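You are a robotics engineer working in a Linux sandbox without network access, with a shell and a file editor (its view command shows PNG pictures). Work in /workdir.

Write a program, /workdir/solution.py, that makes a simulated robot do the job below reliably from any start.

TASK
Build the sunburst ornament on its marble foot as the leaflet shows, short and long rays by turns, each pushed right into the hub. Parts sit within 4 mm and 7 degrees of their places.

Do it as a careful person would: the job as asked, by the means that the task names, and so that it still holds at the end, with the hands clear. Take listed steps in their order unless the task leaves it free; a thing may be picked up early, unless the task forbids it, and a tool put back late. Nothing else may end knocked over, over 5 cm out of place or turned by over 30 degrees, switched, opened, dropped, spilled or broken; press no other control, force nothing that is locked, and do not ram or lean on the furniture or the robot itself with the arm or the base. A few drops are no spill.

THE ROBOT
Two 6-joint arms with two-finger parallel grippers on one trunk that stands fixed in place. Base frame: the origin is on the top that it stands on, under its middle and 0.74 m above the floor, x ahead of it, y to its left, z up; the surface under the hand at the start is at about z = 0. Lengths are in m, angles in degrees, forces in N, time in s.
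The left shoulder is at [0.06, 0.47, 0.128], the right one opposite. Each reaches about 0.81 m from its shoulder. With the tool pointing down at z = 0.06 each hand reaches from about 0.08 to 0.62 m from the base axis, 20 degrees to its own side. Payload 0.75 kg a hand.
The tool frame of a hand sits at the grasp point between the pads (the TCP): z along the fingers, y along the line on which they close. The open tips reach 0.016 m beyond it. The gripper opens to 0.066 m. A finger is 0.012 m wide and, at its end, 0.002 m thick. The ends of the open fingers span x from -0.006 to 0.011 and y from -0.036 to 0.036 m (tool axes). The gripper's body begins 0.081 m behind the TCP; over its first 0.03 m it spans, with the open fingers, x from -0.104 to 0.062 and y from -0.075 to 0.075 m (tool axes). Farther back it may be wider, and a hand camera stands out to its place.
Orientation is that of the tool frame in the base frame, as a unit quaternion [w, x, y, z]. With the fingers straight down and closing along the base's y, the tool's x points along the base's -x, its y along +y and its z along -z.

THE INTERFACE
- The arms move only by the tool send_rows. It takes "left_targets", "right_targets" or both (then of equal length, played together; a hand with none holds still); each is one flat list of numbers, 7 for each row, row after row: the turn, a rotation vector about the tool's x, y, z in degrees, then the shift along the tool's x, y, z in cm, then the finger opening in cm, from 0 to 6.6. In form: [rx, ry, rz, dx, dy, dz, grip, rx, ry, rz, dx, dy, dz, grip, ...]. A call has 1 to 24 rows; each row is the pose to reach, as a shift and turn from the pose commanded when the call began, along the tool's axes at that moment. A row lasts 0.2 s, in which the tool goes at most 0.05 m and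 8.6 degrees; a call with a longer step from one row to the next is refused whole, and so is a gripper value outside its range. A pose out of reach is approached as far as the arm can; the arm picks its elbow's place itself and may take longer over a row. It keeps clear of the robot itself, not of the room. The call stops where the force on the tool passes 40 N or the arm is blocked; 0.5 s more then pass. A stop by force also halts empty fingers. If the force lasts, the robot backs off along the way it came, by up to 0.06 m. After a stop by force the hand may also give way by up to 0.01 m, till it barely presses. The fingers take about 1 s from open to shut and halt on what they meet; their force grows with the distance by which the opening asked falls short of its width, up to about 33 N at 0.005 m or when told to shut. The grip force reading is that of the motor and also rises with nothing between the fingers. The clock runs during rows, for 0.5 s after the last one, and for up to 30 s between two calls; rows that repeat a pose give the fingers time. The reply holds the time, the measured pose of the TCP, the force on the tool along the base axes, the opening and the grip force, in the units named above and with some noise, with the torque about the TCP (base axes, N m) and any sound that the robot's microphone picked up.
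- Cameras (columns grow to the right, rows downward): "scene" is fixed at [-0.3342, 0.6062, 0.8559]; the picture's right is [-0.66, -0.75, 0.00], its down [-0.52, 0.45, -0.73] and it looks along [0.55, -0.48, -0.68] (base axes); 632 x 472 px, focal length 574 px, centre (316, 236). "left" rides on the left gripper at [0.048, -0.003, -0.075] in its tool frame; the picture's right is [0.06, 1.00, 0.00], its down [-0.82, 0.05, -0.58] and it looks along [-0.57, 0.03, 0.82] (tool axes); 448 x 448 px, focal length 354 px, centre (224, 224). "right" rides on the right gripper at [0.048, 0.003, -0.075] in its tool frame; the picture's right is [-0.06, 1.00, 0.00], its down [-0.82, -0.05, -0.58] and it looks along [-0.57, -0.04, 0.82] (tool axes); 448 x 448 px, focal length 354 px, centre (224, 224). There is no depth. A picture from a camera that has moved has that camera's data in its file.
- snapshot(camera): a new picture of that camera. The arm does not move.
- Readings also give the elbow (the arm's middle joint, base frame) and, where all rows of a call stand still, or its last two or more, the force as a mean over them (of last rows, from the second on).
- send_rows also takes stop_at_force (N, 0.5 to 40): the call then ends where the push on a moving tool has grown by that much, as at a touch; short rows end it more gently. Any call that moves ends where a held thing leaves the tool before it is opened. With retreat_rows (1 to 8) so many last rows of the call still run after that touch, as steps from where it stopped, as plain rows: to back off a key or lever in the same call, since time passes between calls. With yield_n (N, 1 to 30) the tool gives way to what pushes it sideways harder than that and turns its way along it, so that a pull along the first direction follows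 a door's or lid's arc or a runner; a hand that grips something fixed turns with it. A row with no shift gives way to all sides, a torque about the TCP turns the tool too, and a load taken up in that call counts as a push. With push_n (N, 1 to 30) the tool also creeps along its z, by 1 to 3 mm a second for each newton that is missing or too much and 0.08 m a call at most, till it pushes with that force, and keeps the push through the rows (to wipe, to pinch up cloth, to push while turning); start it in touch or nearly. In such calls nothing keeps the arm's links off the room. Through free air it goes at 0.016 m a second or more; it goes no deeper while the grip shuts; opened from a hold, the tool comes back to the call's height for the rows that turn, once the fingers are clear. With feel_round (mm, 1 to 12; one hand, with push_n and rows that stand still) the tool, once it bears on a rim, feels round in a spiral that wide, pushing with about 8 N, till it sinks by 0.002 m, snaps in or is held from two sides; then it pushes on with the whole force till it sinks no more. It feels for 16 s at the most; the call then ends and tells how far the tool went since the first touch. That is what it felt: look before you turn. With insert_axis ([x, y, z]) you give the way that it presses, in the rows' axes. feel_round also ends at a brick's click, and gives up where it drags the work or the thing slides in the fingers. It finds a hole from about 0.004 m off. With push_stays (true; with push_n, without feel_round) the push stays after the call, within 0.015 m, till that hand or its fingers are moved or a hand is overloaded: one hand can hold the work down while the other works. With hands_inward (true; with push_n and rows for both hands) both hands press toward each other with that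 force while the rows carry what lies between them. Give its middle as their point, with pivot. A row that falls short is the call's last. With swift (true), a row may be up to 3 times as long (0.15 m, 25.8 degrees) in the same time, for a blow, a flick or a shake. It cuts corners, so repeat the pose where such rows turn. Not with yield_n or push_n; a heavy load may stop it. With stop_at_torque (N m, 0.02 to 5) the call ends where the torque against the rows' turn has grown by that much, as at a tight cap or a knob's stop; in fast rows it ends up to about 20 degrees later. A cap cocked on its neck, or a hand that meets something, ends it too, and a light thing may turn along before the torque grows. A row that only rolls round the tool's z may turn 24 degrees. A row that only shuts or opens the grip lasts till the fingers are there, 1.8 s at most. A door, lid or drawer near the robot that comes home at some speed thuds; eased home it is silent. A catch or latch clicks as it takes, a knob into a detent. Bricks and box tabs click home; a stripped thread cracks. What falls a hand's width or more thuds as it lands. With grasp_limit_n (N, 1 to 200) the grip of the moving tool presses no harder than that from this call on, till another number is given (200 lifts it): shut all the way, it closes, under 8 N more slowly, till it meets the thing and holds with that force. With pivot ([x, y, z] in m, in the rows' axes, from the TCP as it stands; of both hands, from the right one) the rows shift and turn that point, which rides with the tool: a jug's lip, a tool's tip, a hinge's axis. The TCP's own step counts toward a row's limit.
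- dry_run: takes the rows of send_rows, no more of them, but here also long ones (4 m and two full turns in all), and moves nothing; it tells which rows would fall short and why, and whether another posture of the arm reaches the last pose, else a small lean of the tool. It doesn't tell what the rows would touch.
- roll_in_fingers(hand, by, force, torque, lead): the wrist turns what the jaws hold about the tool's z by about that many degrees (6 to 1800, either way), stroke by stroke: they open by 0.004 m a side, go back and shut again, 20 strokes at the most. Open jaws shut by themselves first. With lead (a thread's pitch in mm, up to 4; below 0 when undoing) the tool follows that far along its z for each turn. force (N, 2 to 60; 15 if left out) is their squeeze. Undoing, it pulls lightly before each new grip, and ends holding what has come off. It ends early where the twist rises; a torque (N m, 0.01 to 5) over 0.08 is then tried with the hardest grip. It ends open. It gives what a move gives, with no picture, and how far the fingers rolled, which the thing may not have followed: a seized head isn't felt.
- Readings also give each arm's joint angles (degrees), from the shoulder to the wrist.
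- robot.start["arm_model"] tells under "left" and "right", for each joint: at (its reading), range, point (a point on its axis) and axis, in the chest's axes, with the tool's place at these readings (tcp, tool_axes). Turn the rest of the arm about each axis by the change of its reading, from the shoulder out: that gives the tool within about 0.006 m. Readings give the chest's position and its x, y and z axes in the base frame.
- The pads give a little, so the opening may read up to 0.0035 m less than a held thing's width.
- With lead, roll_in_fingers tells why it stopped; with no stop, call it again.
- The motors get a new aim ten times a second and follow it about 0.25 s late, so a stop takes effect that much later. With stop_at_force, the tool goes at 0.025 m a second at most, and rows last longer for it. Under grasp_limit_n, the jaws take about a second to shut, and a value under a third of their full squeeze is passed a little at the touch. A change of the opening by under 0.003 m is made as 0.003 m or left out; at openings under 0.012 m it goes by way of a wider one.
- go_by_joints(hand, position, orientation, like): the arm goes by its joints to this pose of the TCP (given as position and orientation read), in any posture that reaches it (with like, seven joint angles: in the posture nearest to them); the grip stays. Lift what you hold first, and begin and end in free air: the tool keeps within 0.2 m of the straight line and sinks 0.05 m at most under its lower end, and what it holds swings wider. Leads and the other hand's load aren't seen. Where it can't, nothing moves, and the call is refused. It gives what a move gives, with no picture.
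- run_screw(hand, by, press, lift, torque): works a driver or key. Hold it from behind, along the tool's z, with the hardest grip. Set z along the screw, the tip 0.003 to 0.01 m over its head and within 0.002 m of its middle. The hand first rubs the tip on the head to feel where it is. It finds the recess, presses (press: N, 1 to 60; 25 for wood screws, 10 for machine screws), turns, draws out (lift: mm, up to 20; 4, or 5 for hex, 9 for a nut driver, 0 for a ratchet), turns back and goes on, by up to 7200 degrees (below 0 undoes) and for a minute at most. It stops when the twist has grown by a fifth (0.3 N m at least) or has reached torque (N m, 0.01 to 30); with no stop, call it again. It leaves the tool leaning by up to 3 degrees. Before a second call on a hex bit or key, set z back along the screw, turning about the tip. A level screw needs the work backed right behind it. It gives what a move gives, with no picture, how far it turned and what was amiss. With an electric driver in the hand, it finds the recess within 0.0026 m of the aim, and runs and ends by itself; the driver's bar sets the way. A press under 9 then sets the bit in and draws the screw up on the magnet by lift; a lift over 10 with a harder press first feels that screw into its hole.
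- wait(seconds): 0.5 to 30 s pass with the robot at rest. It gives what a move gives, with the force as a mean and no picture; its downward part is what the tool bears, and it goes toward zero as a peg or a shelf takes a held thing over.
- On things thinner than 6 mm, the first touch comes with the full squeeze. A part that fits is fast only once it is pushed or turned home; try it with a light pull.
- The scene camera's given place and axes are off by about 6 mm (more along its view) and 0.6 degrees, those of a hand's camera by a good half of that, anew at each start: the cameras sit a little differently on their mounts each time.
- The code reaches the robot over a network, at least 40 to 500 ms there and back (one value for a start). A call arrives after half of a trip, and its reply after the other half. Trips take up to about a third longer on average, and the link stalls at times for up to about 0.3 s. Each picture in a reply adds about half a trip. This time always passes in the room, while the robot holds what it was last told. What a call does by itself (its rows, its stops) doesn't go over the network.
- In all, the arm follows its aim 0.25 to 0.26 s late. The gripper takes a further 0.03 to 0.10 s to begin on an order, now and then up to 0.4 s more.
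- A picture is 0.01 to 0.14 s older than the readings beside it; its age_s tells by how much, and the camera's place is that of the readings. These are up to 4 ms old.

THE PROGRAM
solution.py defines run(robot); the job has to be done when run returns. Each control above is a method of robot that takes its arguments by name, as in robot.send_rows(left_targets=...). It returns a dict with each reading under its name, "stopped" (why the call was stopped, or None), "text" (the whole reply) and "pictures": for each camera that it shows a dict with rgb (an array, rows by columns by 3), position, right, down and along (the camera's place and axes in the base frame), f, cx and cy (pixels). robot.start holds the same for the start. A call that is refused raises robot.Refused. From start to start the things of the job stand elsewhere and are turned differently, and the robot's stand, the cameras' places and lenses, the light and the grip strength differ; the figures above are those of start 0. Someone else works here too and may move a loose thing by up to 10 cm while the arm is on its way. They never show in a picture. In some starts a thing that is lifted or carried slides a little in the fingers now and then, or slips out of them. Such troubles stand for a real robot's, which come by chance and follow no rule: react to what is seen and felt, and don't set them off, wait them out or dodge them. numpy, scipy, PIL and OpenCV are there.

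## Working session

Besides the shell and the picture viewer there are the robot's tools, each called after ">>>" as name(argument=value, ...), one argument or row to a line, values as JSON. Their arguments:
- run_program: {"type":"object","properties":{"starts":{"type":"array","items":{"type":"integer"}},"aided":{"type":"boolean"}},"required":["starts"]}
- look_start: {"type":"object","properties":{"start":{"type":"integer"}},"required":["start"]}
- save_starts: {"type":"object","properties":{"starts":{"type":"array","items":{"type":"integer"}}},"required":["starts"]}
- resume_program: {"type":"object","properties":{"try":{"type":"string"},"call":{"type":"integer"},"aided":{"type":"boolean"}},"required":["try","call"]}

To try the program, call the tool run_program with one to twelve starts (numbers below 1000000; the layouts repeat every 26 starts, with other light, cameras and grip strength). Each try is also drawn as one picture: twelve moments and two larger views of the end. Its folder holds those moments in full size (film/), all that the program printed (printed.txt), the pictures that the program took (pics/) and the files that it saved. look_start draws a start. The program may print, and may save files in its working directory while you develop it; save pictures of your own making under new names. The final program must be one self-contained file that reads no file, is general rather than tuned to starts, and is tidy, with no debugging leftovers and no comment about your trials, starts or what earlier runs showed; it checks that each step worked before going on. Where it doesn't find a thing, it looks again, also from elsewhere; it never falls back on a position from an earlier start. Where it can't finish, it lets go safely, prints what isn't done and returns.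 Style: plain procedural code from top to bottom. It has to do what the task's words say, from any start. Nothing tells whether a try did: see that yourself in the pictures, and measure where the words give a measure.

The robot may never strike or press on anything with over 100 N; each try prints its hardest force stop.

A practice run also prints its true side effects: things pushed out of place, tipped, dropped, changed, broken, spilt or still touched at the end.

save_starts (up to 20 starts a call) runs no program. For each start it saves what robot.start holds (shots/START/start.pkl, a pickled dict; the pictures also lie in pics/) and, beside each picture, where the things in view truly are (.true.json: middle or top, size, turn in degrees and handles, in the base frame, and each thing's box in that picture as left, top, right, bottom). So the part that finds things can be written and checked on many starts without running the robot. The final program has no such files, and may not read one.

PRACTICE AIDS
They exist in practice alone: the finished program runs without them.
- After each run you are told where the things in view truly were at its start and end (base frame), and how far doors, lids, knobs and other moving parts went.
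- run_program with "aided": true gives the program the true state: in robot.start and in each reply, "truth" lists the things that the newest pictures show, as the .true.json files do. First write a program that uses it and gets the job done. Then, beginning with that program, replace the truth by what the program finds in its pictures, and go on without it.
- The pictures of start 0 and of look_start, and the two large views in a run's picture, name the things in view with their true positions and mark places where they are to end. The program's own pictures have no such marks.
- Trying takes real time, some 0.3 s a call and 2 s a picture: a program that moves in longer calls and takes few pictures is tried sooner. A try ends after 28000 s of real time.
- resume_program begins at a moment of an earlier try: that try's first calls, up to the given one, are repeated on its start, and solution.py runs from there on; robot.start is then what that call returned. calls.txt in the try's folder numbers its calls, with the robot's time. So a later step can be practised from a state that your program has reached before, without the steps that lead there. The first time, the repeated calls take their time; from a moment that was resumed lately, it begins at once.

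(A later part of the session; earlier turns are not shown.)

```bash
cd /workdir && sed -n 420,740p src/p4_task.py
```

```text
def put_back(robot, holder):
    """Drags a holder back to where it stood, or as near to there as the arms get."""
    for _ in range(2):
        if holder not in origins or missing(holder):
            return
        change = to_twist(inverse(where(holder)) @ origins[holder]) * [0, 0, 1, 1, 1, 0]
        excess = max(np.linalg.norm(change[3:]) / 0.04, abs(change[2]) / (24 * DEG))
        if excess < 1:
            return
        ends = [where(holder) @ from_twist(change * (1 - left / excess)) for left in (0, 0.25, 0.5, 0.75)]
        plans = [plan_drag(holder, end) for end in ends if way_is_clear(holder, end)]
        plan = min(enumerate(plans), key=lambda each: each[0] + each[1].best, default=(0, None))[1]
        if plan is None or np.isinf(plan.best):
            raise Failed(f"the {holder} can't be put back")
        drag(robot, plan)


# ---------------------------------------------------------------- fitting parts

def filled(seat):
    name = None if missing(seat.bearer) else occupant(seat)
    return name is not None and offset_from(seat, name)[0][2] < 2.5 * MM


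def carrying_strokes(hand, name, seat):
    """For each symmetry of a held part, the stroke that fits it, and its cost."""
    turns = symmetries(seat.kind, 6)
    return turns, *fitting_strokes(hand, name, seat, turns @ inverse(poses[name]))


def watch(robot, hand, name, seat, stroke, eyes):
    """Puts the free hand's camera where it sees the seat across the lines of sight from the eyes so far."""
    place = place_of(seat)
    points = carry(place, mouth_of(seat.kind) + np.outer(seat.depth + np.array([0.002, 0.012, 0.025]), Z))
    ways = unit(np.array(eyes) - points[0])
    keep_off = [body for q in stroke[1:] for body in arm_bodies(hand, q)]

    def liking(views):
        return 3 * ((views @ ways.T) ** 2).sum(1) + 4 * (views @ place[:3, 2] - 0.4) ** 2

    for far in (0.16, 0.26):
        with suppress(Failed):
            move_to_view(robot, OTHER[hand], points, far, liking, [name], keep_off)
            break
    eyes.append(where(OTHER[hand] + " camera")[:3, 3])


def line_up(robot, hand, name, seat, stroke, eyes):
    """Brings the held part to just before its seat, as both cameras see it."""
    mouth, misses = mouth_of(seat.kind), 0
    for count in range(9):
        seen = look(robot, [hand, OTHER[hand]], [name, seat.bearer])
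        check_grip(hand)
        if missing(seat.bearer):
            break
        offset, tilt, doubt = offset_from(seat, name)
        aside = np.linalg.norm(offset[:2])
        if not {name, seat.bearer} <= seen or doubt > (0.5 + 0.15 * misses) * MM * seat.play:
            misses += 1
            if misses > 3:
                break
            watch(robot, hand, name, seat, stroke, eyes)
        elif aside < (0.8 + 0.1 * count) * MM and offset[2] < seat.depth + 5 * MM and tilt < 2 * DEG * seat.play:
            return
        else:
            tool = place_of(seat) @ shift((seat.depth + 3 * MM) * Z) @ inverse(poses[name])
            creep_up(robot, hand, tool, -place_of(seat)[:3, 2], carry(poses[name], mouth[None])[0], 0.65 * MM)
    if seat.bearer not in seen:
        confirm(robot, seat.bearer)
    if name not in seen:
        put_down(robot, hand, name)
    raise Failed(f"the {seat.kind} can't be lined up")


def advance(robot, hand, name, seat, stop, stir=0.0):
    """Slides the held part along its seat's axis to this height, stirs there, and tells how far it stays short."""
    start = stop if stir else offset_from(seat, name)[0][2]
    offsets = np.outer(np.linspace(start, stop, 2 + int(abs(start - stop) / 0.004))[1:], Z)
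    if stir:
        shares = np.linspace(0, 1, 21)
        offsets = offsets + stir * np.sin(np.pi * shares[:, None]) * turn(2, 5 * np.pi * shares)[:, :3, 0]
    follow(robot, hand, postures(hand, place_of(seat) @ shift(offsets) @ inverse(poses[name])))
    return offset_from(seat, name)[0][2] - stop


def hub_askew():
    return to_twist(poses["hub"])[2] if parents.get("hub") == "foot" else 0


def square_hub(robot, hand, name):
    """Turns the hub square with the foot, within its play on the post, by a ray that sticks out of its side."""
    for _ in range(3):
        if abs(hub_askew()) < 1.2 * DEG:
            return
        back = where("foot") @ turn(2, -np.clip(hub_askew(), -3 * DEG, 3 * DEG)) @ inverse(where("foot"))
        follow(robot, hand, postures(hand, back @ tool_at(hand, arms[hand].goal + arms[hand].error))[None], 0.2)
        unsettle("hub")
        look(robot, [OTHER[hand]], [name, "hub"])


def push_home(robot, hand, name, seat):
    """Slides an engaged part on in short stages, so that a jam meets little force, and lets it go."""
    for count in range(3):
        height = offset_from(seat, name)[0][2]
        for stop in np.linspace(height, -(2 + count) * MM, 2 + int(max(height, 0) / 0.011))[1:]:
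            if advance(robot, hand, name, seat, stop) > 4.5 * MM or count:
                if advance(robot, hand, name, seat, stop, 1.5 * MM) > 4.5 * MM:
                    break
        unsettle(name, 0.3)
        unsettle(seat.bearer, 0.7 if seat.bearer == "hub" else 0.1)
        look(robot, [OTHER[hand]], [name, seat.bearer])
        if offset_from(seat, name)[0][2] < 1.5 * MM:
            break
    if abs(seat.socket) > 1:
        square_hub(robot, hand, name)
    hand_over(name, seat.bearer)
    unsettle(name, 1.5)
    unsettle(seat.bearer, 1.0 if seat.bearer == "hub" else 0.2)
    let_go(robot, hand)
    if name not in look(robot, [hand, OTHER[hand]], [name]):
        confirm(robot, name)


def engage(robot, hand, name, seat):
    """Carries a held part to a seat and a little way into it."""
    turns, strokes, costs = carrying_strokes(hand, name, seat)
    k = go(robot, hand, strokes, costs + np.nan_to_num(0.3 * travel(strokes[:, 0], joints(hand))))
    check_grip(hand)
    reframe(name, inverse(turns[k]))
    unsettle(name, 0.3)
    eyes = [where(hand + " camera")[:3, 3]]
    for _ in range(3):
        watch(robot, hand, name, seat, strokes[k], eyes)
        line_up(robot, hand, name, seat, strokes[k], eyes)
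        entry = seat.depth - 6 * MM
        if advance(robot, hand, name, seat, entry) < 2.5 * MM or advance(robot, hand, name, seat, entry, 2.2 * MM) < 2.8 * MM:
            look(robot, [OTHER[hand]], [name, seat.bearer])
            if engaged(seat, name):
                return
        advance(robot, hand, name, seat, seat.depth + 10 * MM)
        unsettle(name, 0.6)
        unsettle(seat.bearer, 0.5)
    raise Failed(f"the {seat.kind} doesn't go in")


def push_again(robot, name, seat):
    """Takes hold of a part that is in its seat, and pushes it home."""
    grips = grips_on(seat.kind)
    way = -(offset_from(seat, name)[0][2] + 3 * MM) * place_of(seat)[:3, 2]
    plan = min((plan_grip(hand, name, grips, way) for hand in HANDS if not load_of(hand)), key=lambda each: each.best)
    close_on(robot, plan.hand, name, grips, way)
    take_over(plan.hand, name)
    watch(robot, plan.hand, name, seat, np.tile(joints(plan.hand), (2, 1)), [where(plan.hand + " camera")[:3, 3]])
    look(robot, [plan.hand, OTHER[plan.hand]], [name, seat.bearer])
    push_home(robot, plan.hand, name, seat)


# ---------------------------------------------------------------- the job

def fetch(robot, names, seat):
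    """Picks up the one of these parts that is easiest to take and fit, and makes room for that if need be."""
    grips = {hand: grips_for(hand, names[0], seat) for hand in HANDS}
    plan = best_plan(names, grips)
    if plan.best > AWKWARD and parents[names[0]] == "hub holder":
        for skew in np.radians([16, -16, 24, -24, 32, -32, 40, -40]):
            other = best_plan(names, {hand: skewed(grips[hand], skew) for hand in HANDS})
            plan = other if other.best < plan.best else plan
    elif plan.best > AWKWARD:
        room = plan_room(names, grips, min(plan.best + 2, 2 * AWKWARD))
        if room:
            drag(robot, room)
        elif plan.best > AWKWARD + 3 and seat.kind in BEADS:
            rake(robot, seat.kind)
        plan = best_plan(names, grips)
    if np.isinf(plan.best):
        raise Failed(f"no {seat.kind} is in reach")
    pick(robot, plan.hand, plan.name, plan.grips)
    return plan.name


def bring(robot, names, seat):
    """Gets one of these parts into the mouth of a seat, and tells which."""
    name = next((each for each in names if parents[each] in HANDS), None) or fetch(robot, names, seat)
    for _ in range(2):
        if carrying_strokes(parents[name], name, seat)[2].min() < AWKWARD:
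            break
        pass_on(robot, parents[name], name, seat)
    engage(robot, parents[name], name, seat)
    return name


def stow(robot, name):
    """Returns a held part to a free slot of its holder, or else lays it on the bench."""
    slots = [slot for slot in berths(name) if slot.bearer in BLOCKS]
    if slots:
        bring(robot, [name], slots[0])
        push_home(robot, parents[name], name, slots[0])
    else:
        put_down(robot, parents[name], name)


def rake(robot, bead):
    """Draws a bead that lies behind the arms' reach forward, with the tip of a long ray in its bore."""
    middle = middle_of(bead)
    forward = turn(2, 15 * DEG * np.sign(middle[1]))
    mouth = shift(middle + BEADS[bead][1] * Z) @ forward @ turn(1, 22 * DEG)
    bore = SimpleNamespace(kind="long ray", bearer=bead, depth=13 * MM, play=2,
                           pose=inverse(where(bead)) @ mouth @ shift(-13 * MM * Z))
    rays = [name for name in borne_by("ray holder") if kind_of(name) == bore.kind]
    if not rays or middle[0] > 0.06 or abs(where(bead)[2, 2]) < 0.95:
        return
    ray = bring(robot, rays, bore)
    advance(robot, parents[ray], ray, bore, 0)
    move_straight(robot, parents[ray], 0.07 * forward[:3, 0], 0.12)
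    move_straight(robot, parents[ray], 0.04 * mouth[:3, 2], 0.2)
    poses[bead] = shift(0.065 * forward[:3, 0]) @ poses[bead]
    drop(bead)
    stow(robot, ray)
    find(robot, bead)


def fill(robot, seat):
    """Gets a part of the right kind into a seat."""
    for name in map(load_of, HANDS):
        if name and kind_of(name) != seat.kind:
            stow(robot, name)
    find(robot, seat.bearer)
    names = [name for name in THINGS if kind_of(name) == seat.kind and parents.get(name) != seat.bearer]
    for name in names:
        with suppress(Failed):
            find(robot, name)
    if occupant(seat):
        return filled(seat) or push_again(robot, occupant(seat), seat)
    names = [name for name in names if not missing(name) and parents[name] != seat.bearer]
    if not names:
        raise Failed(f"no {seat.kind} is to be found")
    name = bring(robot, names, seat)
    push_home(robot, parents[name], name, seat)


def recover(robot):
    """After a mishap: notes what has left the fingers, and lets go of what is borne by something else."""
    for hand in HANDS:
        name = load_of(hand)
        if name and (not gripping(hand) or any(engaged(seat, name) for seat in berths(name))):
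            drop(name)
        if arms[hand].grip == 0 and not load_of(hand):
            with suppress(Failed):
                let_go(robot, hand)


def attempt(robot, step, *arguments):
    """Does a step, and tidies up if it fails."""
    try:
        step(robot, *arguments)
    except Failed as trouble:
        print(trouble)
        recover(robot)


def empty_hands(robot):
    for hand in HANDS:
        if load_of(hand):
            attempt(robot, put_down, hand, load_of(hand))


def build(robot):
    """Fills the seats in the leaflet's order."""
    for seat in SEATS:
        for arm in arms.values():
            arm.dead_ends = []
        if seat.kind in RAY_LENGTH:
            attempt(robot, put_back, "hub holder" if seat.kind == "short ray" else "ray holder")
        for _ in range(5):
            if not filled(seat):
                attempt(robot, fill, seat)
        empty_hands(robot)
        if not filled(seat) and seat.bearer == "foot":
            return


def inspect(robot):
    """Looks at every fitted part once more."""
    for name in found_things():
        if "foot" in bearers(name)[1:]:
            unsettle(name, 0.7)
    unchecked = {name for name in found_things() if "foot" in bearers(name)}
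    for hand in HANDS:
        park(robot, OTHER[hand])
        front = where("foot")[:3, 1] * np.sign(where("foot")[0, 1]) + 0.3 * Z + 0.4 * SIDE[hand] * Y
        move_to_view(robot, hand, carry(where("foot"), 0.13 * Z[None]), 0.27, from_direction(front, 4), THINGS)
        unchecked -= look(robot, [hand], unchecked)
    for name in unchecked:
        confirm(robot, name)
    if abs(hub_askew()) > 2.5 * DEG and filled(SEATS[-2]):
        push_again(robot, occupant(SEATS[-2]), SEATS[-2])


def run(robot):
    begin(robot)
    survey(robot)
    for name in STANDING:
        attempt(robot, find, name)
    for _ in range(2):
        build(robot)
        if not missing("foot"):
            attempt(robot, inspect)
        if all(filled(seat) for seat in SEATS):
            break
    empty_hands(robot)
    for holder in BLOCKS:
        attempt(robot, put_back, holder)
    for hand in HANDS:
        attempt(robot, park, hand)
    undone = [seat.kind + f" in socket {seat.socket}" * (seat.bearer == "hub") for seat in SEATS if not filled(seat)]
    print("Not fitted: " + ", ".join(undone) if undone else "The ornament is built.")
```

```bash
cd /workdir && cat src/p3_motion.py
```

```text
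# ---------------------------------------------------------------- planning

JOINT_WEIGHTS = np.array([1.2, 1.2, 1.0, 0.6, 0.7, 0.45])
LINK_BALLS = [(k, balls_along(start, end, radius)) for k, start, end, radius in LINKS]
LINK_BALLS[0] = (1, LINK_BALLS[0][1][4:])
FAR = 0.04
MAY_STAND = {"leaflet": solid(corners([0.29, -0.1, 0], [0.7, 0.8, 0.28])),  # kept clear till these are found
             **{name: solid(corners([-0.1, -0.4, 0], [0.5, 0.4, 0.14])) for name in ("foot", *BLOCKS)}}


def load_of(hand):
    return next(iter(borne_by(hand)), None)


def obstacles(hand, leave_out=(), other_arm=True):
    """The bodies that this arm has to keep off."""
    held = [hand] if other_arm else HANDS
    names = [name for name in found_things() if name not in leave_out and parents[name] not in held
             and not (name in lost and kind_of(name) in PARTS)]
    unknown = [body for name, body in MAY_STAND.items() if name not in poses]
    return FIXTURES + unknown + thing_bodies(names) + (arm_bodies(OTHER[hand]) if other_arm else [])


def gaps(centres, radii, bodies):
    """For each set of balls, its least distance from the bodies, FAR at most."""
    points, sizes = np.ascontiguousarray(centres.reshape(-1, 3).T), np.tile(radii, len(centres))
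    least, squares = np.full(len(sizes), FAR), (points ** 2).sum(0)
    for planes, centre, extent in bodies:
        near = np.flatnonzero(squares - 2 * centre @ points < (extent + FAR + radii.max()) ** 2 - centre @ centre)
        least[near] = np.minimum(least[near], (planes[:, :3] @ points[:, near] + planes[:, 3:]).max(0) - sizes[near])
    return least.reshape(len(centres), len(radii)).min(1)


def clearance(hand, q, bodies, opening, load=None):
    """How far the arm, at each of these postures, keeps from the bodies and from itself."""
    frames = link_poses(poses[hand + " base"], q)
    balls = hand_balls(opening)
    if load:
        part = BALLS[kind_of(load)]
        balls = np.vstack([balls, np.column_stack([carry(poses[load], part[:, :3]), part[:, 3]])])
    parts = [(6, balls)] + LINK_BALLS
    centres = np.concatenate([carry(frames[k], rows[:, :3]) for k, rows in parts], 1)
    least = gaps(centres, np.concatenate([rows[:, 3] for _, rows in parts]), bodies)
    outer = balls[(balls[:, 2] > -0.135) & (balls[:, 3] > 0.01)]
    for k, start, end, radius in LINKS[:2]:
        centres = carry(inverse(frames[k]) @ frames[6], outer[:, :3])
        least = np.minimum(least, 4 * gaps(centres, outer[:, 3], [rod(start, 0.85 * np.array(end), radius - 0.003)]))
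    return least


def slack(hand, q):
    """How far the nearest joint is from its end."""
    read = q - arms[hand].error
    return np.minimum(read - JOINT_LOW[hand], JOINT_HIGH[hand] - read).min(-1)


def postures(hand, tools):
    return joint_angles(poses[hand + " base"], tools)


def slide(tools, way, distances):
    """Each tool pose shifted along its way by each of the distances."""
    return shift(np.asarray(way)[..., None, :] * np.asarray(distances)[:, None]) @ tools[..., None, :, :]


def gap_costs(gap):
    return np.where(gap > 0.8 * MM, 6 * np.exp(-np.abs(gap) / 0.005) + 8 * np.exp(-np.abs(gap) / 0.0013), np.inf)


def stroke_costs(hand, strokes, bodies, opening, costs=0.0, within=np.inf):
    """Adds to the costs of rows of postures as they near obstacles, joint ends, or a straight wrist or elbow.

    Rows that are unfit, or can't come within so much of the cheapest, cost infinitely much.
    """
    room = slack(hand, strokes).min(1)
    smooth = np.abs(np.diff(strokes, axis=1)).max((1, 2), initial=0) < 0.8
    costs = costs + np.exp((np.radians([52, 17]) - strokes[..., [2, 4]].min(1)) / (7 * DEG)).sum(1)
    costs += sum(3.0 * (travel(strokes[:, 0], posture) < 0.25) for posture in arms[hand].dead_ends)
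    costs = np.where((room > 0) & smooth, costs + 4 * np.exp(-np.abs(room) / 0.04), np.inf)
    order, totals = np.argsort(costs)[:np.isfinite(costs).sum()], np.full(len(strokes), np.inf)
    for first in range(0, len(order), 200):
        batch = order[first:first + 200]
        if costs[batch[0]] > totals.min() + within:
            break
        batch = batch[clearance(hand, strokes[batch, 2], bodies, opening) > 0]
        gap = clearance(hand, strokes[batch].reshape(-1, 6), bodies, opening)
        totals[batch] = costs[batch] + gap_costs(gap.reshape(len(batch), strokes.shape[1]).min(1))
    return totals


def travel(first, second):
    return np.linalg.norm((first - second) * JOINT_WEIGHTS, axis=-1)


def route(hand, goal):
    """Postures that lead from the present one to the goal through free air, or None."""
    bodies, opening, load = obstacles(hand), arms[hand].opening, load_of(hand)
    ends = np.array([joints(hand), goal])
    end_gaps = clearance(hand, ends, bodies, opening, load)

    def free(q):
        from_ends = travel(q[:, None], ends)
        needed = np.minimum((end_gaps - 0.002 - 0.25 * np.abs(end_gaps) + 0.03 * from_ends).min(1), 0.02)
        return clearance(hand, q, bodies, opening, load) > needed

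    def passable(first, second):
        return free(np.linspace(first, second, 3 + int(travel(first, second) / 0.03))).all()

    if passable(*ends):
        return ends[1:]
    tools = tool_at(hand, ends)
    ways = [np.broadcast_to(Z, (2, 3)), -tools[:, :3, 2], unit(Z + X - tools[:, :3, 2])]
    nodes = np.vstack([postures(hand, slide(tools, way, [0.04, 0.08, 0.14])).reshape(-1, 6) for way in ways])
    nodes = np.vstack([nodes[slack(hand, nodes) > 0], HOME[hand]])
    mixes = rng.random((250, 1))
    drawn = mixes * rng.choice(nodes, 250) + (1 - mixes) * rng.choice(nodes, 250)
    drawn += rng.normal(size=(250, 6)) * rng.uniform(0.03, 0.3, (250, 1)) / JOINT_WEIGHTS
    nodes = np.vstack([nodes, drawn[slack(hand, drawn) > 0]])
    nodes = np.vstack([ends, nodes[free(nodes)][:90]])
    lengths = travel(nodes[:, None], nodes) + 0.15
    for _ in range(200):
        reached, before = dijkstra(lengths, indices=0, return_predecessors=True)
        if np.isinf(reached[1]):
            return None
        path = [1]
        while path[0]:
            path.insert(0, before[path[0]])
        blocked = [(a, b) for a, b in zip(path, path[1:]) if not passable(nodes[a], nodes[b])]
        if not blocked:
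            return nodes[path[1:]]
        for a, b in blocked:
            lengths[a, b] = lengths[b, a] = 0
    return None


def way_up(hand):
    """Postures that lift the hand above everything on the bench, leaning it as the reach demands."""
    tool = where(hand)
    rise = max(0.33 - tool[2, 3], 0.01) * (Z - 0.1 * X)
    axis = unit(np.cross(tool[:3, 3] - SHOULDER[hand][:3, 3], Z))
    shares = np.linspace(0.25, 1, 4)[:, None]
    leans = np.arange(0, 60, 5)[:, None, None] * DEG * shares * axis
    tools = from_twist(np.concatenate([leans, 0 * leans], -1).reshape(-1, 6)).reshape(-1, 4, 4, 4) @ tool
    tools[..., :3, 3] = tool[:3, 3] + shares * rise
    paths = postures(hand, tools)
    return paths[np.argmax(np.isfinite(paths).all((1, 2)) & (slack(hand, paths[:, -1]) > 0))]


def looking_from(hand, eyes, target, up):
    """Tool poses whose camera is at the eyes, sees the target and has `up` toward the picture's top."""
    cameras = aimed(eyes, target - eyes, np.cross(target - eyes, up)) @ turn(0, -8 * DEG)
    return cameras @ inverse(poses[hand + " camera"])


HOME = {hand: joint_angles(SHOULDER[hand], shift([0.27, 0.42 * SIDE[hand], 0.34]) @ turn(1, np.pi)) for hand in HANDS}


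# ---------------------------------------------------------------- moving
# An arm's goal is the posture that it should read; its aim is what it is told, so that it gets there
# against friction and weight.

TRAIL = np.array([[-0.14, -3.85, -0.88, -0.2, -0.2, -0.17],  # of falling angles; the shoulder's per metre of reach
                  [0.14, -0.3, 0, 0.2, 0.2, 0.17]]) * DEG  # of rising angles


def hear(reply):
    """Takes the readings from a reply; the tool's pose refines the coarser joint angles."""
    for hand, arm in arms.items():
        q = np.radians(reply[hand + "_joint angles"])[[0, 1, 3, 4, 5, 6]]
        q[[0, 3, 5]] *= -SIDE[hand]
        pose = shift(reply[hand + "_position"])
        pose[:3, :3] = Rotation.from_quat(np.roll(reply[hand + "_orientation"], -1)).as_matrix()
        trust = 0.0006 / np.array([0.0008] * 3 + [0.00012] * 3)
        rows = trust[:, None] * joint_twists(SHOULDER[hand], q)
        misfit = trust * to_twist(inverse(link_poses(SHOULDER[hand], q)[6]) @ pose)
        arm.read = q + np.linalg.solve(rows.T @ rows + np.eye(6), rows.T @ misfit)
        arm.opening = max(reply[hand + "_gripper_width"], 0)
        arm.angles = reply[hand + "_joint angles"]


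def begin(robot):
    hear(robot.start)
    for hand, arm in arms.items():
        arm.aim = arm.goal = arm.read
        arm.grip, arm.rising, arm.trim = WIDE_OPEN, np.ones(6, int), np.zeros((2, 6))
        note(hand + " base", None, SHOULDER[hand], 0)
        note(hand + " camera", hand, CAMERA[hand], 0)
    doubt_arms()


def reset_aim(robot, hand):
    """Aims the arm at its present pose: rows count from its aim, which is unknown at first and after a stop."""
    arm = arms[hand]
    arm.aim = arm.goal = arm.read
    tool = link_poses(SHOULDER[hand], arm.read)[6]
    orientation = np.roll(Rotation.from_matrix(tool[:3, :3]).as_quat(), 1)
    with suppress(robot.Refused):
        hear(robot.go_by_joints(hand=hand, position=tool[:3, 3].tolist(), orientation=orientation.tolist(),
                                like=list(arm.angles)))


def trailing(hand, q):
    """How far the joints stay behind their aim on their present ways."""
    arm, frames = arms[hand], link_poses(SHOULDER[hand], q)
    reach = np.linalg.norm(((frames[4] + frames[6]) / 2 - SHOULDER[hand])[:2, 3])
    return (TRAIL * [1, reach, 1, 1, 1, 1] + arm.trim)[arm.rising, range(6)]


def small_steps(hand, start, path, pace):
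    """Fills in postures along a path, so that no row is longer than the pace allows.

    A stretched arm goes more slowly, for its friction then reads as a large force.
    """
    steps = []
    for first, second in zip([start, *path], path):
        between = np.linspace(first, second, 21)
        tools = link_poses(SHOULDER[hand], between)[6]
        twists = to_twist(inverse(tools[:-1]) @ tools[1:])
        sizes = np.maximum(np.linalg.norm(twists[:, :3], axis=1) / (7 * DEG), np.linalg.norm(twists[:, 3:], axis=1) / 0.04)
        sizes /= np.minimum(pace, np.maximum((between[1:, 2] / DEG - 28) / 50, 0.25))
        rows = np.append(0, np.cumsum(sizes + 1e-9))
        shares = np.interp(np.linspace(0, rows[-1], 2 + int(rows[-1]))[1:], rows, np.linspace(0, 1, 21))
        steps += list(first + np.outer(shares, second - first))
    return np.array(steps)


def as_rows(hand, aims):
    tools = link_poses(SHOULDER[hand], np.vstack([arms[hand].aim, aims]))[6]
    twists = to_twist(inverse(tools[0]) @ tools[1:]) * np.repeat([1 / DEG, 100], 3)
    for before, twist in zip(twists, twists[1:]):
        if np.linalg.norm(twist[:3] - before[:3]) > 180:
            twist[:3] -= 360 * unit(twist[:3])
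    return {hand + "_targets": np.column_stack([twists, np.full(len(aims), 100 * arms[hand].grip)]).ravel().tolist()}


def allowed(robot, hand, path):
    """Asks the robot whether it can follow these postures."""
    steps = small_steps(hand, arms[hand].goal, path - arms[hand].error, 1)
    steps = steps[np.unique(np.linspace(0, len(steps) - 1, 24).round().astype(int))]
    try:
        return "fall short" not in robot.dry_run(**as_rows(hand, steps))["text"]
    except robot.Refused:
        return False


def send(robot, hand, aims):
    arm = arms[hand]
    try:
        reply = robot.send_rows(**as_rows(hand, aims))
    except robot.Refused as refusal:
        reset_aim(robot, hand)
        raise Failed(f"the {hand} arm's move was refused: {refusal}") from refusal
    hear(reply)
    arm.aim = aims[-1]
    if reply["stopped"] or "out of reach" in reply["text"]:
        reset_aim(robot, hand)
        raise Failed(f"the {hand} arm stopped: {reply['stopped'] or 'out of reach'}")


def follow(robot, hand, path, pace=1.0):
    """Sends the arm through these postures and lets it settle."""
    if not np.isfinite(path).all():
        raise Failed(f"the {hand} arm doesn't reach that far")
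    arm, aims = arms[hand], []
    for goal in small_steps(hand, arm.goal, path - arm.error, pace):
        arm.rising = np.where(np.abs(goal - arm.goal) > 0.02 * DEG, goal > arm.goal, arm.rising)
        arm.goal = goal
        aims.append(goal + trailing(hand, goal))
    aims = small_steps(hand, arm.aim, aims + aims[-1:], 1.15)
    for part in np.array_split(aims, 1 + (len(aims) - 1) // 24):
        send(robot, hand, part)


def move_straight(robot, hand, offset, pace=0.4):
    """Shifts the tool from its goal along a straight line, as far as the joints allow."""
    tool, length = tool_at(hand, arms[hand].goal + arms[hand].error), np.linalg.norm(offset)
    path = postures(hand, slide(tool, unit(offset), np.linspace(0, length, 2 + int(length / 0.008))[1:]))
    within = np.logical_and.accumulate(slack(hand, path) > -0.3 * DEG)
    if within.any():
        follow(robot, hand, path[within], pace)


def set_grip(robot, hand, opening):
    arms[hand].grip = min(opening, WIDE_OPEN)
    send(robot, hand, np.tile(arms[hand].aim, (3, 1)))


def take_route(robot, hand, path):
    follow(robot, hand, np.repeat(path, 2, axis=0)[:-1])


def at_home(hand):
    return travel(joints(hand), HOME[hand]) < 0.1


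def park(robot, hand):
    if not at_home(hand):
        path = route(hand, HOME[hand])
        if path is None:
            raise Failed(f"the {hand} arm finds no way back")
        take_route(robot, hand, path)


def go(robot, hand, strokes, costs, opening=None):
    """Moves to the start of the cheapest stroke that can be reached, and tells which that is.

    Empty fingers take the given opening: before the move if it is narrower, else after it.
    """
    other, tried = OTHER[hand], []
    if opening and opening < arms[hand].grip:
        set_grip(robot, hand, opening)
    for k in np.argsort(costs)[:np.isfinite(costs).sum()]:
        if any(travel(strokes[k, 0], earlier) < 0.25 for earlier in tried):
            continue
        tried.append(strokes[k, 0])
        crowded = len(tried) > 2 or clearance(hand, strokes[k], arm_bodies(other), WIDE_OPEN).min() < 0.015
        if crowded and not load_of(other):
            park(robot, other)
        path = route(hand, strokes[k, 0])
        if path is not None and allowed(robot, hand, np.vstack([path, strokes[k]])):
            take_route(robot, hand, path)
            if opening and opening > arms[hand].grip:
                set_grip(robot, hand, opening)
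            return k
        if len(tried) == 8:
            break
    arms[hand].dead_ends += tried
    raise Failed(f"the {hand} arm finds no way there")


def snapshot(robot, hand):
    picture = picture_from(hand, robot.snapshot(camera=hand)["pictures"][hand])
    picture.stance = {each: (arm.read, arm.opening) for each, arm in arms.items()}
    return picture


def move_to_view(robot, hand, points, far, liking, leave_out=(), keep_off=()):
    """Brings a camera to where it sees the points from about this far, if it can before the bare bench.

    liking gives a cost for each direction from the points to the camera.
    """
    middle, count = points.mean(0), 3000
    ways = unit(rng.normal(size=(count, 3)))
    ways[:, 2] = np.abs(ways[:, 2])
    distances = far * rng.uniform(0.85, 1.4, count)
    eyes = middle + distances[:, None] * ways
    q = postures(hand, looking_from(hand, eyes, middle, rng.normal(size=(count, 3))))
    costs = liking(ways) + 3 * np.abs(distances / far - 1) + 0.4 * travel(q, joints(hand))
    costs[~(slack(hand, q) > 2 * DEG)] = np.inf
    costs[np.argsort(costs)[150:]] = np.inf
    opening = None if load_of(hand) else WIDE_OPEN
    chosen = np.flatnonzero(np.isfinite(costs))
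    gap = clearance(hand, q[chosen], obstacles(hand) + list(keep_off), opening or arms[hand].opening, load_of(hand))
    costs[chosen] += np.where(gap > 0.015, np.exp(-np.abs(gap) / 0.015), np.inf)
    bodies = in_the_way(hand, leave_out)
    for k in np.flatnonzero(np.isfinite(costs)):
        costs[k] += 6 * hidden(eyes[k], points, bodies, 3 * MM).mean()
        costs[k] += hidden(eyes[k], points + 0.5 * unit(points - eyes[k]), bodies, 5 * MM).mean()
    go(robot, hand, q[:, None], costs, opening)


def creep_up(robot, hand, tool, way, point, within):
    """Comes to a tool pose along a way, till a point (tool axes) is on that line.

    On the last stretch every joint turns as it will when the tool goes on, so that its friction is
    taken up. What is still missing then trims the aims, and the stretch is repeated.
    """
    arm = arms[hand]
    goal, before = postures(hand, slide(tool, way, [0, -0.008]))
    if not slack(hand, goal) > -0.3 * DEG:
        raise Failed(f"the {hand} arm doesn't reach that far")
    before = goal - np.sign(goal - before) * np.maximum(np.abs(goal - before), 0.35 * DEG)
    for _ in range(4):
        follow(robot, hand, np.linspace(before, goal, 4)[[0, 0, 1, 2, 3]], 0.3)
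        arm.trim[arm.rising, range(6)] += 0.55 * np.clip(goal - joints(hand), -0.5 * DEG, 0.5 * DEG)
        miss = (carry(tool, point[None]) - carry(where(hand), point[None]))[0]
        if np.linalg.norm(miss - way * (miss @ way)) < within and abs(miss @ way) < within + MM:
            break
```

```bash
cd /workdir && cat src/p1_shapes.py
```

```text
"""Builds the sunburst ornament: two beads and the hub on the foot's post, then the rays.

The hand cameras fit the parts' known outlines; the same fits calibrate both arms as the
job goes on. Every move is planned in joint space against a model of the bench.
"""
from contextlib import suppress
from functools import lru_cache
from itertools import product
from types import SimpleNamespace

import cv2
import numpy as np
from scipy.sparse.csgraph import dijkstra
from scipy.spatial import ConvexHull
from scipy.spatial.transform import Rotation

MM, DEG = 0.001, np.pi / 180
X, Y, Z = np.eye(3)
HANDS = ("left", "right")
SIDE = {"left": 1, "right": -1}
OTHER = {"left": "right", "right": "left"}
rng = np.random.default_rng(0)


class Failed(Exception):
    """A step did not work; the message says which."""


# ---------------------------------------------------------------- poses (4 x 4, stackable)

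def shift(offset):
    offset = np.asarray(offset, float)
    pose = np.tile(np.eye(4), offset.shape[:-1] + (1, 1))
    pose[..., :3, 3] = offset
    return pose


def turn(axis, angle):
    """A turn about the x, y or z axis (0, 1, 2)."""
    pose = np.tile(np.eye(4), np.shape(angle) + (1, 1))
    i, j = (axis + 1) % 3, (axis + 2) % 3
    pose[..., i, i] = pose[..., j, j] = np.cos(angle)
    pose[..., j, i] = np.sin(angle)
    pose[..., i, j] = -np.sin(angle)
    return pose


def inverse(pose):
    out = pose.copy()
    out[..., :3, :3] = np.swapaxes(pose[..., :3, :3], -1, -2)
    out[..., :3, 3:] = -out[..., :3, :3] @ pose[..., :3, 3:]
    return out


def carry(pose, points):
    return points @ np.swapaxes(pose[..., :3, :3], -1, -2) + pose[..., None, :3, 3]


def from_twist(twist):
    """The pose for a rotation vector followed by a shift."""
    pose = shift(twist[..., 3:])
    pose[..., :3, :3] = Rotation.from_rotvec(twist[..., :3]).as_matrix()
    return pose


def to_twist(pose):
    return np.concatenate([Rotation.from_matrix(pose[..., :3, :3]).as_rotvec(), pose[..., :3, 3]], -1)


def adjoint(pose):
    """Takes a small twist from the pose's own axes to its parent's."""
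    rot = pose[:3, :3]
    return np.block([[rot, np.zeros((3, 3))], [np.cross(pose[:3, 3], rot.T).T, rot]])


def unit(v):
    return v / (np.linalg.norm(v, axis=-1, keepdims=True) + 1e-12)


def aimed(origin, z_axis, x_hint):
    """Poses at origin with the given z axis, and x as near to the hint as can be."""
    z_axis = unit(z_axis)
    y_axis = unit(np.cross(z_axis, x_hint))
    pose = shift(origin)
    pose[..., :3, :3] = np.stack([np.cross(y_axis, z_axis), y_axis, z_axis], -1)
    return pose


# ---------------------------------------------------------------- the arms

UPPER_ARM, FOREARM, WRIST_TO_TCP = np.array([0.0596, 0, 0.3]), 0.3, 0.1997
JOINT_AXES = (2, 1, 1, 0, 1, 0)
SHOULDER = {hand: shift([0.06, 0.47 * SIDE[hand], 0.128]) for hand in HANDS}
CAMERA = {hand: turn(2, -3.465 * DEG * SIDE[hand]) @ shift([0.048, 0, -0.075])
          @ turn(1, -35.13 * DEG) @ turn(2, 90 * DEG) for hand in HANDS}
# The robot stops its first joint short of its own base; the wrist is kept bent one way.
JOINT_LOW = {"left": np.array([-76.2, -48, 40, -170, 10, -170]) * DEG,
             "right": np.array([-60, -48, 40, -170, 10, -170]) * DEG}
JOINT_HIGH = {"left": np.array([60, 67, 172, 170, 122, 170]) * DEG,
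              "right": np.array([76.2, 67, 172, 170, 122, 170]) * DEG}


def link_poses(shoulder, q):
    """The pose after each of the six joints, and last the tool's."""
    offsets = (0 * X, 0 * X, UPPER_ARM, FOREARM * X, 0 * X, 0 * X)
    angles = q - 90 * DEG * np.eye(6)[2]
    poses = [shoulder]
    for k in range(6):
        poses.append(poses[-1] @ shift(offsets[k]) @ turn(JOINT_AXES[k], angles[..., k]))
    return poses[1:] + [poses[-1] @ shift(WRIST_TO_TCP * X) @ turn(1, 90 * DEG)]


def joint_angles(shoulder, tool):
    """The joint angles that give these tool poses, NaN where they are too far away."""
    tool = inverse(shoulder) @ tool
    x, y, z = np.moveaxis(tool[..., :3, 3] - WRIST_TO_TCP * tool[..., :3, 2], -1, 0)
    out, upper = np.hypot(x, y), np.linalg.norm(UPPER_ARM)
    far = np.hypot(out, z)
    cosine = (upper ** 2 + far ** 2 - FOREARM ** 2) / (2 * upper * far)
    rise = np.arctan2(z, out) + np.arccos(np.where(np.abs(cosine) < 1, cosine, np.nan))
    waist, lean = np.arctan2(y, x), np.arctan2(UPPER_ARM[2], UPPER_ARM[0]) - rise
    pitch = -np.arctan2(z - upper * np.sin(rise), out - upper * np.cos(rise))
    wrist = inverse(turn(2, waist) @ turn(1, pitch)) @ tool @ turn(1, -90 * DEG)
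    return np.stack([waist, lean, pitch - lean + 90 * DEG,
                     np.arctan2(wrist[..., 1, 0], -wrist[..., 2, 0]),
                     np.arccos(np.clip(wrist[..., 0, 0], -1, 1)),
                     np.arctan2(wrist[..., 0, 1], wrist[..., 0, 2])], -1)


def joint_twists(shoulder, q):
    """Columns: the twist of the tool, in its own axes, for each joint."""
    poses = link_poses(shoulder, q)
    return np.stack([adjoint(inverse(poses[6]) @ poses[k])[:, JOINT_AXES[k]] for k in range(6)], 1)


# ---------------------------------------------------------------- solids and outlines

def solid(points):
    """A convex body as its bounding planes, with a ball that holds it."""
    planes = np.unique(ConvexHull(points).equations.round(6), axis=0)
    centre = (points.min(0) + points.max(0)) / 2
    return planes, centre, np.linalg.norm(points - centre, axis=1).max()


def placed(pose, body):
    planes, centre, reach = body
    return planes @ inverse(pose), pose[:3, :3] @ centre + pose[:3, 3], reach


def corners(low, high):
    return np.array([[x, y, z] for x in (low[0], high[0]) for y in (low[1], high[1]) for z in (low[2], high[2])])


def spun(profile, sides=12):
    """Points of a profile of (radius, height) turned about z."""
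    angles = np.arange(sides) * 2 * np.pi / sides
    return np.array([[r * np.cos(a), r * np.sin(a), z] for r, z in profile for a in angles])


def balls_along(start, end, radius):
    """A row of balls (x, y, z, radius) that covers a rod."""
    count = 1 + int(np.ceil(np.linalg.norm(np.subtract(end, start)) / (1.1 * radius)))
    return np.column_stack([np.linspace(start, end, count), np.full(count, radius)])


def edge(start, end, step, weight):
    """Outline rows (point, direction, weight) along a straight edge."""
    count = max(1, int(np.linalg.norm(end - start) / step))
    along = (np.arange(count)[:, None] + 0.5) / count
    return np.column_stack([start + along * (end - start), np.tile([*unit(end - start), weight], (count, 1))])


def ring(radius, height, step, weight=1.0):
    count = max(10, int(2 * np.pi * radius / step))
    angles = np.arange(count) * 2 * np.pi / count
    cos, sin, one = np.cos(angles), np.sin(angles), np.ones(count)
    return np.column_stack([radius * cos, radius * sin, height * one, -sin, cos, 0 * one, weight * one])


def moved(pose, rows):
    return np.column_stack([carry(pose, rows[:, :3]), rows[:, 3:6] @ pose[:3, :3].T, rows[:, 6]])


def box_outline(eye, box, step, crease=0.3):
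    """The edges of a box that show from the eye, without the shaded ones at its bottom."""
    facing = [eye < box[0], eye > box[1]]
    rows = [np.zeros((0, 7))]
    for a, i, j in np.ndindex(3, 2, 2):
        b, c = (a + 1) % 3, (a + 2) % 3
        start, end = box[0].copy(), box[1].copy()
        start[[b, c]] = end[[b, c]] = box[i, b], box[j, c]
        faces = int(facing[i][b]) + int(facing[j][c])
        if faces and end[2] > box[0, 2]:
            rows.append(edge(start, end, step, 1.0 if faces == 1 else crease))
    return np.vstack(rows)


def spun_outline(eye, profile, step, crease=0.3):
    """The outline of a convex profile turned about z."""
    normals = unit(np.diff(profile, axis=0)[:, ::-1] * [1, -1])
    off_axis, bearing = np.hypot(*eye[:2]) + 1e-9, np.arctan2(eye[1], eye[0])
    rows = [np.zeros((0, 7))]
    for k in range(1, len(normals)):
        circle = ring(*profile[k], step)
        outward = circle[:, :2] @ eye[:2] / profile[k, 0] - profile[k, 0]
        faces = sum(n[0] * outward + n[1] * (eye[2] - profile[k, 1]) > 0 for n in normals[k - 1:k + 1])
        sharp = normals[k - 1] @ normals[k] < 0.75
        circle[:, 6] = (faces == 1) + (faces == 2) * sharp * crease
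        rows.append(circle)
    for (r0, z0), (r1, z1), normal in zip(profile, profile[1:], normals):
        cosine = (r0 - normal[1] * (eye[2] - z0) / normal[0]) / off_axis if normal[0] > 0.05 else 2
        for side in (-1, 1) if abs(cosine) < 1 else ():
            out = turn(2, bearing + side * np.arccos(cosine))[:3, 0]
            rows.append(edge(r0 * out + z0 * Z, r1 * out + z1 * Z, step, 1.0))
    return np.vstack(rows)


# ---------------------------------------------------------------- the kit

FOOT_BOX = np.array([[-70, -45, 2], [70, 45, 31.6]]) * MM
POST_BOX = np.array([[-4, -3, 31.6], [4, 3, 103.6]]) * MM
POST_TOP, FOOT_TOP = 105 * MM, 32 * MM
BLOCKS = {"hub holder": np.array([[-45, -40, 0], [45, 40, 22.1]]) * MM,
          "ray holder": np.array([[-90.2, -50.2, 0], [90.2, 50.2, 28.5]]) * MM}
BEADS = {"large bead": (19.2 * MM, 15.9 * MM), "small bead": (14 * MM, 10.6 * MM)}  # radius, half height
BORE = 5.4 * MM
HUB_RADIUS, HUB_HALF, HUB_FLAT, HUB_GLASS = 42 * MM, 9 * MM, 40 * MM, 31.4 * MM
HUB_PROFILE = np.array([[0, -9], [40, -9], [42, -7], [42, 7], [40, 9], [0, 9]]) * MM
SOCKET_PITCH, SOCKET_RADIUS, SOCKET_DEPTH = 24 * DEG, 3.35 * MM, 22 * MM
RAY_LENGTH = {"short ray": 80 * MM, "long ray": 115 * MM}
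RAY_RADIUS, HEAD_LENGTH = 2.9 * MM, 28.7 * MM
HEAD_PROFILE = np.array([[2.9, -28.7], [6.4, -22], [6.4, -8], [3, 0], [0, 0]]) * MM
LEAFLET_FACE = np.array([[-210, -97, 0], [210, -97, 0], [210, 53, 265], [-210, 53, 265]]) * MM


def kind_of(name):
    return name.rstrip(" 0123456789")


def shaft_profile(kind):
    neck = RAY_LENGTH[kind] - HEAD_LENGTH
    return np.array([[0, 0], [RAY_RADIUS - 0.8 * MM, 0], [RAY_RADIUS, 0.8 * MM], [RAY_RADIUS, neck]])


def outline(kind, eye):
    """The edges that a thing shows to an eye, both in its own axes. A ray's origin is its tip."""
    step = 0.009 * max(np.linalg.norm(eye), 0.1)
    if kind == "foot":
        rows = [box_outline(eye, FOOT_BOX, step), box_outline(eye, POST_BOX, step, 0)]
    elif kind in BLOCKS:
        rows = [box_outline(eye, BLOCKS[kind], step)]
    elif kind == "leaflet":
        rows = [edge(LEAFLET_FACE[k - 1], LEAFLET_FACE[k], 2 * step, 1.0) for k in range(4)]
    elif kind in BEADS:
        radius, half = BEADS[kind]
        far = np.linalg.norm(eye)
        rim = ring(radius * np.sqrt(1 - (radius / far) ** 2), radius ** 2 / far, step)
        rim = moved(aimed(0 * Z, eye, np.array([0.6, 0.7, 0.4])), rim)
        rows = [rim[np.abs(rim[:, 2]) < half - MM]]
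        for side in (-1, 1):
            flat = ring(np.sqrt(radius ** 2 - half ** 2), side * half, step, 0.8)
            rows.append(flat[(flat[:, :3] @ eye > radius ** 2) | (side * eye[2] > half)])
        if abs(eye[2]) > half + 0.15 * far:
            rows.append(ring(BORE, np.sign(eye[2]) * half, 0.6 * step))
    elif kind == "hub":
        upright = turn(0, 90 * DEG)
        rim = moved(upright, spun_outline(eye @ upright[:3, :3], HUB_PROFILE, step, 0.15))
        rows = [rim[rim[:, 2] > 3 * MM - HUB_FLAT]]
        if abs(eye[1]) > 0.3 * np.linalg.norm(eye):
            rows.append(moved(upright, ring(HUB_GLASS, -np.sign(eye[1]) * (HUB_HALF + 0.2 * MM), step)))
        for socket in turn(1, np.arange(-3, 4) * SOCKET_PITCH):
            if unit(eye - HUB_RADIUS * socket[:3, 2]) @ socket[:3, 2] > 0.55:
                rows.append(moved(socket, ring(SOCKET_RADIUS, HUB_RADIUS - MM, 0.7 * step)))
    else:
        rows = [spun_outline(eye, HEAD_PROFILE + [0, RAY_LENGTH[kind]], step),
                spun_outline(eye, shaft_profile(kind), step, 0)]
    rows = np.vstack(rows)
    return rows[rows[:, 6] > 0]


def width_of(kind):
    return 2 * (BEADS[kind][0] if kind in BEADS else HUB_HALF if kind == "hub" else HEAD_PROFILE[1, 0])


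def mouth_of(kind):
    """The point of a part that meets the post or the socket first."""
    return -Z * (BEADS[kind][1] if kind in BEADS else HUB_FLAT if kind == "hub" else 0)


def seat_of(kind, socket=0):
    """Where a part belongs: the thing that bears it, its pose there, and how far it slides in."""
    large, small = (2 * BEADS[bead][1] for bead in BEADS)
    if kind in RAY_LENGTH:
        bearer, depth = "hub", SOCKET_DEPTH
        pose = turn(1, socket * SOCKET_PITCH) @ shift((HUB_RADIUS - SOCKET_DEPTH) * Z)
    else:
        bottom = FOOT_TOP + {"large bead": 0, "small bead": large, "hub": large + small}[kind]
        bearer, depth, pose = "foot", POST_TOP - bottom, shift(bottom * Z - mouth_of(kind))
    return SimpleNamespace(kind=kind, socket=socket, bearer=bearer, pose=pose, depth=depth, play=1)


def slot_of(kind, pose):
    """Where a part stands on its holder, in the same form."""
    bearer, depth = ("hub holder", 16 * MM) if kind == "hub" else ("ray holder", 20 * MM)
    return SimpleNamespace(kind=kind, socket=0, bearer=bearer, pose=pose, depth=depth, play=1)


# The leaflet's steps, in order. Sockets count from the hub's top.
SEATS = [seat_of("large bead"), seat_of("small bead"), seat_of("hub"),
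         *(seat_of("short ray", socket) for socket in (1, -1, 3, -3)),
         *(seat_of("long ray", socket) for socket in (2, -2, 0))]
SLOTS = {"hub": slot_of("hub", shift(62.5 * MM * Z)),
         **{f"{kind} {k}": slot_of(kind, shift(np.array([x, y, 8.8]) * MM))
            for kind, xs, y in (("short ray", (-66, -22, 22, 66), -26), ("long ray", (-44, 0, 44), 26))
            for k, x in enumerate(xs)}}


def bead_profile(radius, half):
    return [(np.sqrt(radius ** 2 - z ** 2), z) for z in np.linspace(-half, half, 5)]


def hub_points():
    points = carry(turn(0, 90 * DEG), spun(HUB_PROFILE[1:-1], 24))
    return np.maximum(points, [-1, -1, -HUB_FLAT])


SOLIDS = {
    "foot": [solid(corners(*FOOT_BOX)), solid(corners(POST_BOX[0], POST_BOX[1] + 1.4 * MM * Z))],
    "hub holder": [solid(corners(*BLOCKS["hub holder"])), solid(corners([-0.004, -0.003, 0], [0.004, 0.003, 0.038]))],
    "ray holder": [solid(corners(*BLOCKS["ray holder"]))],
    "leaflet": [solid(np.vstack([LEAFLET_FACE, LEAFLET_FACE[:2] * [1, -1, 1]]))],
    "hub": [solid(hub_points())],
    **{kind: [solid(spun(bead_profile(*BEADS[kind])))] for kind in BEADS},
    **{kind: [solid(spun(HEAD_PROFILE[:-1] + [0, length], 8)), solid(spun(shaft_profile(kind)[1:], 8))]
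       for kind, length in RAY_LENGTH.items()},
}
BALLS = {
    "hub": np.vstack([balls_along(0.033 * out, -0.033 * out, HUB_HALF + MM)
                      for out in turn(1, np.arange(8) * np.pi / 8)[:, :3, 0]]),
    **{kind: np.array([[0, 0, 0, BEADS[kind][0]]]) for kind in BEADS},
    **{kind: np.vstack([balls_along(0.004 * Z, (length - HEAD_LENGTH) * Z, 0.004),
                        balls_along((length - 0.022) * Z, (length - 0.007) * Z, 0.007)])
       for kind, length in RAY_LENGTH.items()},
    **{kind: np.vstack([balls_along(*corners(*box)[[a, b]] * [1, 1, 0] + 0.016 * Z, 0.008)
                        for a, b in ((0, 2), (2, 6), (6, 4), (4, 0))]) for kind, box in BLOCKS.items()},
}


# ---------------------------------------------------------------- the robot's shape

WIDE_OPEN = 66 * MM
PAD_X = 3 * MM  # the fingers' middle lies this far along the tool's x
PAD = np.array([PAD_X, 0, 9 * MM])
FINGER_LEVELS = np.array([[17, 4.8, 1.5], [-48, 29, 21], [-72, 21, 22]]) * MM  # z, half width, thickness
HAND_BOXES = np.array([[[-20, -76, -98], [38, 76, -72]], [[-38, -20, -135], [16, 20, -85]],
                       [[-115, -23, -138], [-60, 23, -94]], [[-62, -15, -133], [-38, 15, -112]]]) * MM
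CAMERA_BALL = np.array([[55, 0, -82, 12]]) * MM
HAND_BODIES = [solid(corners(*box)) for box in HAND_BOXES] + [solid(corners([0.04, -0.012, -0.094], [0.067, 0.012, -0.07]))]
LINKS = [(1, (0, 0, 0), (0, 0, 0.3), 0.04), (2, (0, 0, 0), (0.3, 0, 0), 0.04),  # joint, from, to, radius
         (4, (-0.02, 0, 0), (0.085, 0, 0), 0.04)]


def finger_points(opening, side):
    return np.array([[PAD_X + across * half, side * (opening / 2 + out * thick), z]
                     for z, half, thick in FINGER_LEVELS for across in (-1, 1) for out in (0, 1)])


@lru_cache(8)
def hand_balls(opening):
    """Balls that fill the gripper, in tool axes; those of its body are a little too large."""
    rows = [CAMERA_BALL + [0, 0, 0, 2 * MM], balls_along([-0.011, 0, -0.115], [0, 0, -0.2], 0.034)]
    rows += [balls_along([x, -0.066, -0.085], [x, 0.066, -0.085], 0.018) for x in (-0.009, 0.009, 0.027)]
    rows += [balls_along([-0.098, y, -0.111], [-0.05, y, -0.125], 0.022) for y in (-0.008, 0.008)]
    for z in np.array([15.5, 13, 10, 6, 1, -5, -13, -23, -35, -48, -62]) * MM:
        half, thick = (np.interp(-z, -FINGER_LEVELS[:, 0], FINGER_LEVELS[:, k]) for k in (1, 2))
        radius = max(0.58 * thick, 1.6 * MM)
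        for y in np.array([-1, 1]) * (opening + thick) / 2:
            count = int(np.ceil(min(half / radius, 3))) + 1
            rows.append([[PAD_X + x, y, z, radius] for x in np.linspace(-1, 1, count) * (half - 0.8 * radius)])
    return np.vstack(rows)


def rod(start, end, radius):
    length = np.linalg.norm(np.subtract(end, start))
    pose = aimed(np.array(start), np.subtract(end, start), np.array([0.3, 0.9, 0.1]))
    sides = [[np.cos(a), np.sin(a), 0, -0.95 * radius] for a in np.arange(8) * np.pi / 4]
    planes = np.array(sides + [[0, 0, -1, 0], [0, 0, 1, -length]])
    return placed(pose, (planes, length / 2 * Z, np.hypot(length / 2, radius)))


def fixtures():
    """The bench top, the mast between the arms and the arms' bases."""
    bodies = [solid(corners([-1, -1, -0.1], [1, 1, -0.003])), rod([0, 0, 0], [0, 0, 0.1], 0.052),
              rod([-0.01, 0, 0.1], [-0.15, 0, 0.6], 0.03)]
    for hand in HANDS:
        ground = shift(SHOULDER[hand][:3, 3] * [1, 1, 0])
        plate = np.vstack([spun([(0.11, 0), (0.11, 0.02), (0.062, 0.08)]), corners([-0.2, -0.055, 0], [0, 0.055, 0.06])])
        bodies += [placed(ground, solid(plate)), placed(ground, solid(spun([(0.075, 0), (0.075, 0.16)])))]
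    return bodies


FIXTURES = fixtures()
```

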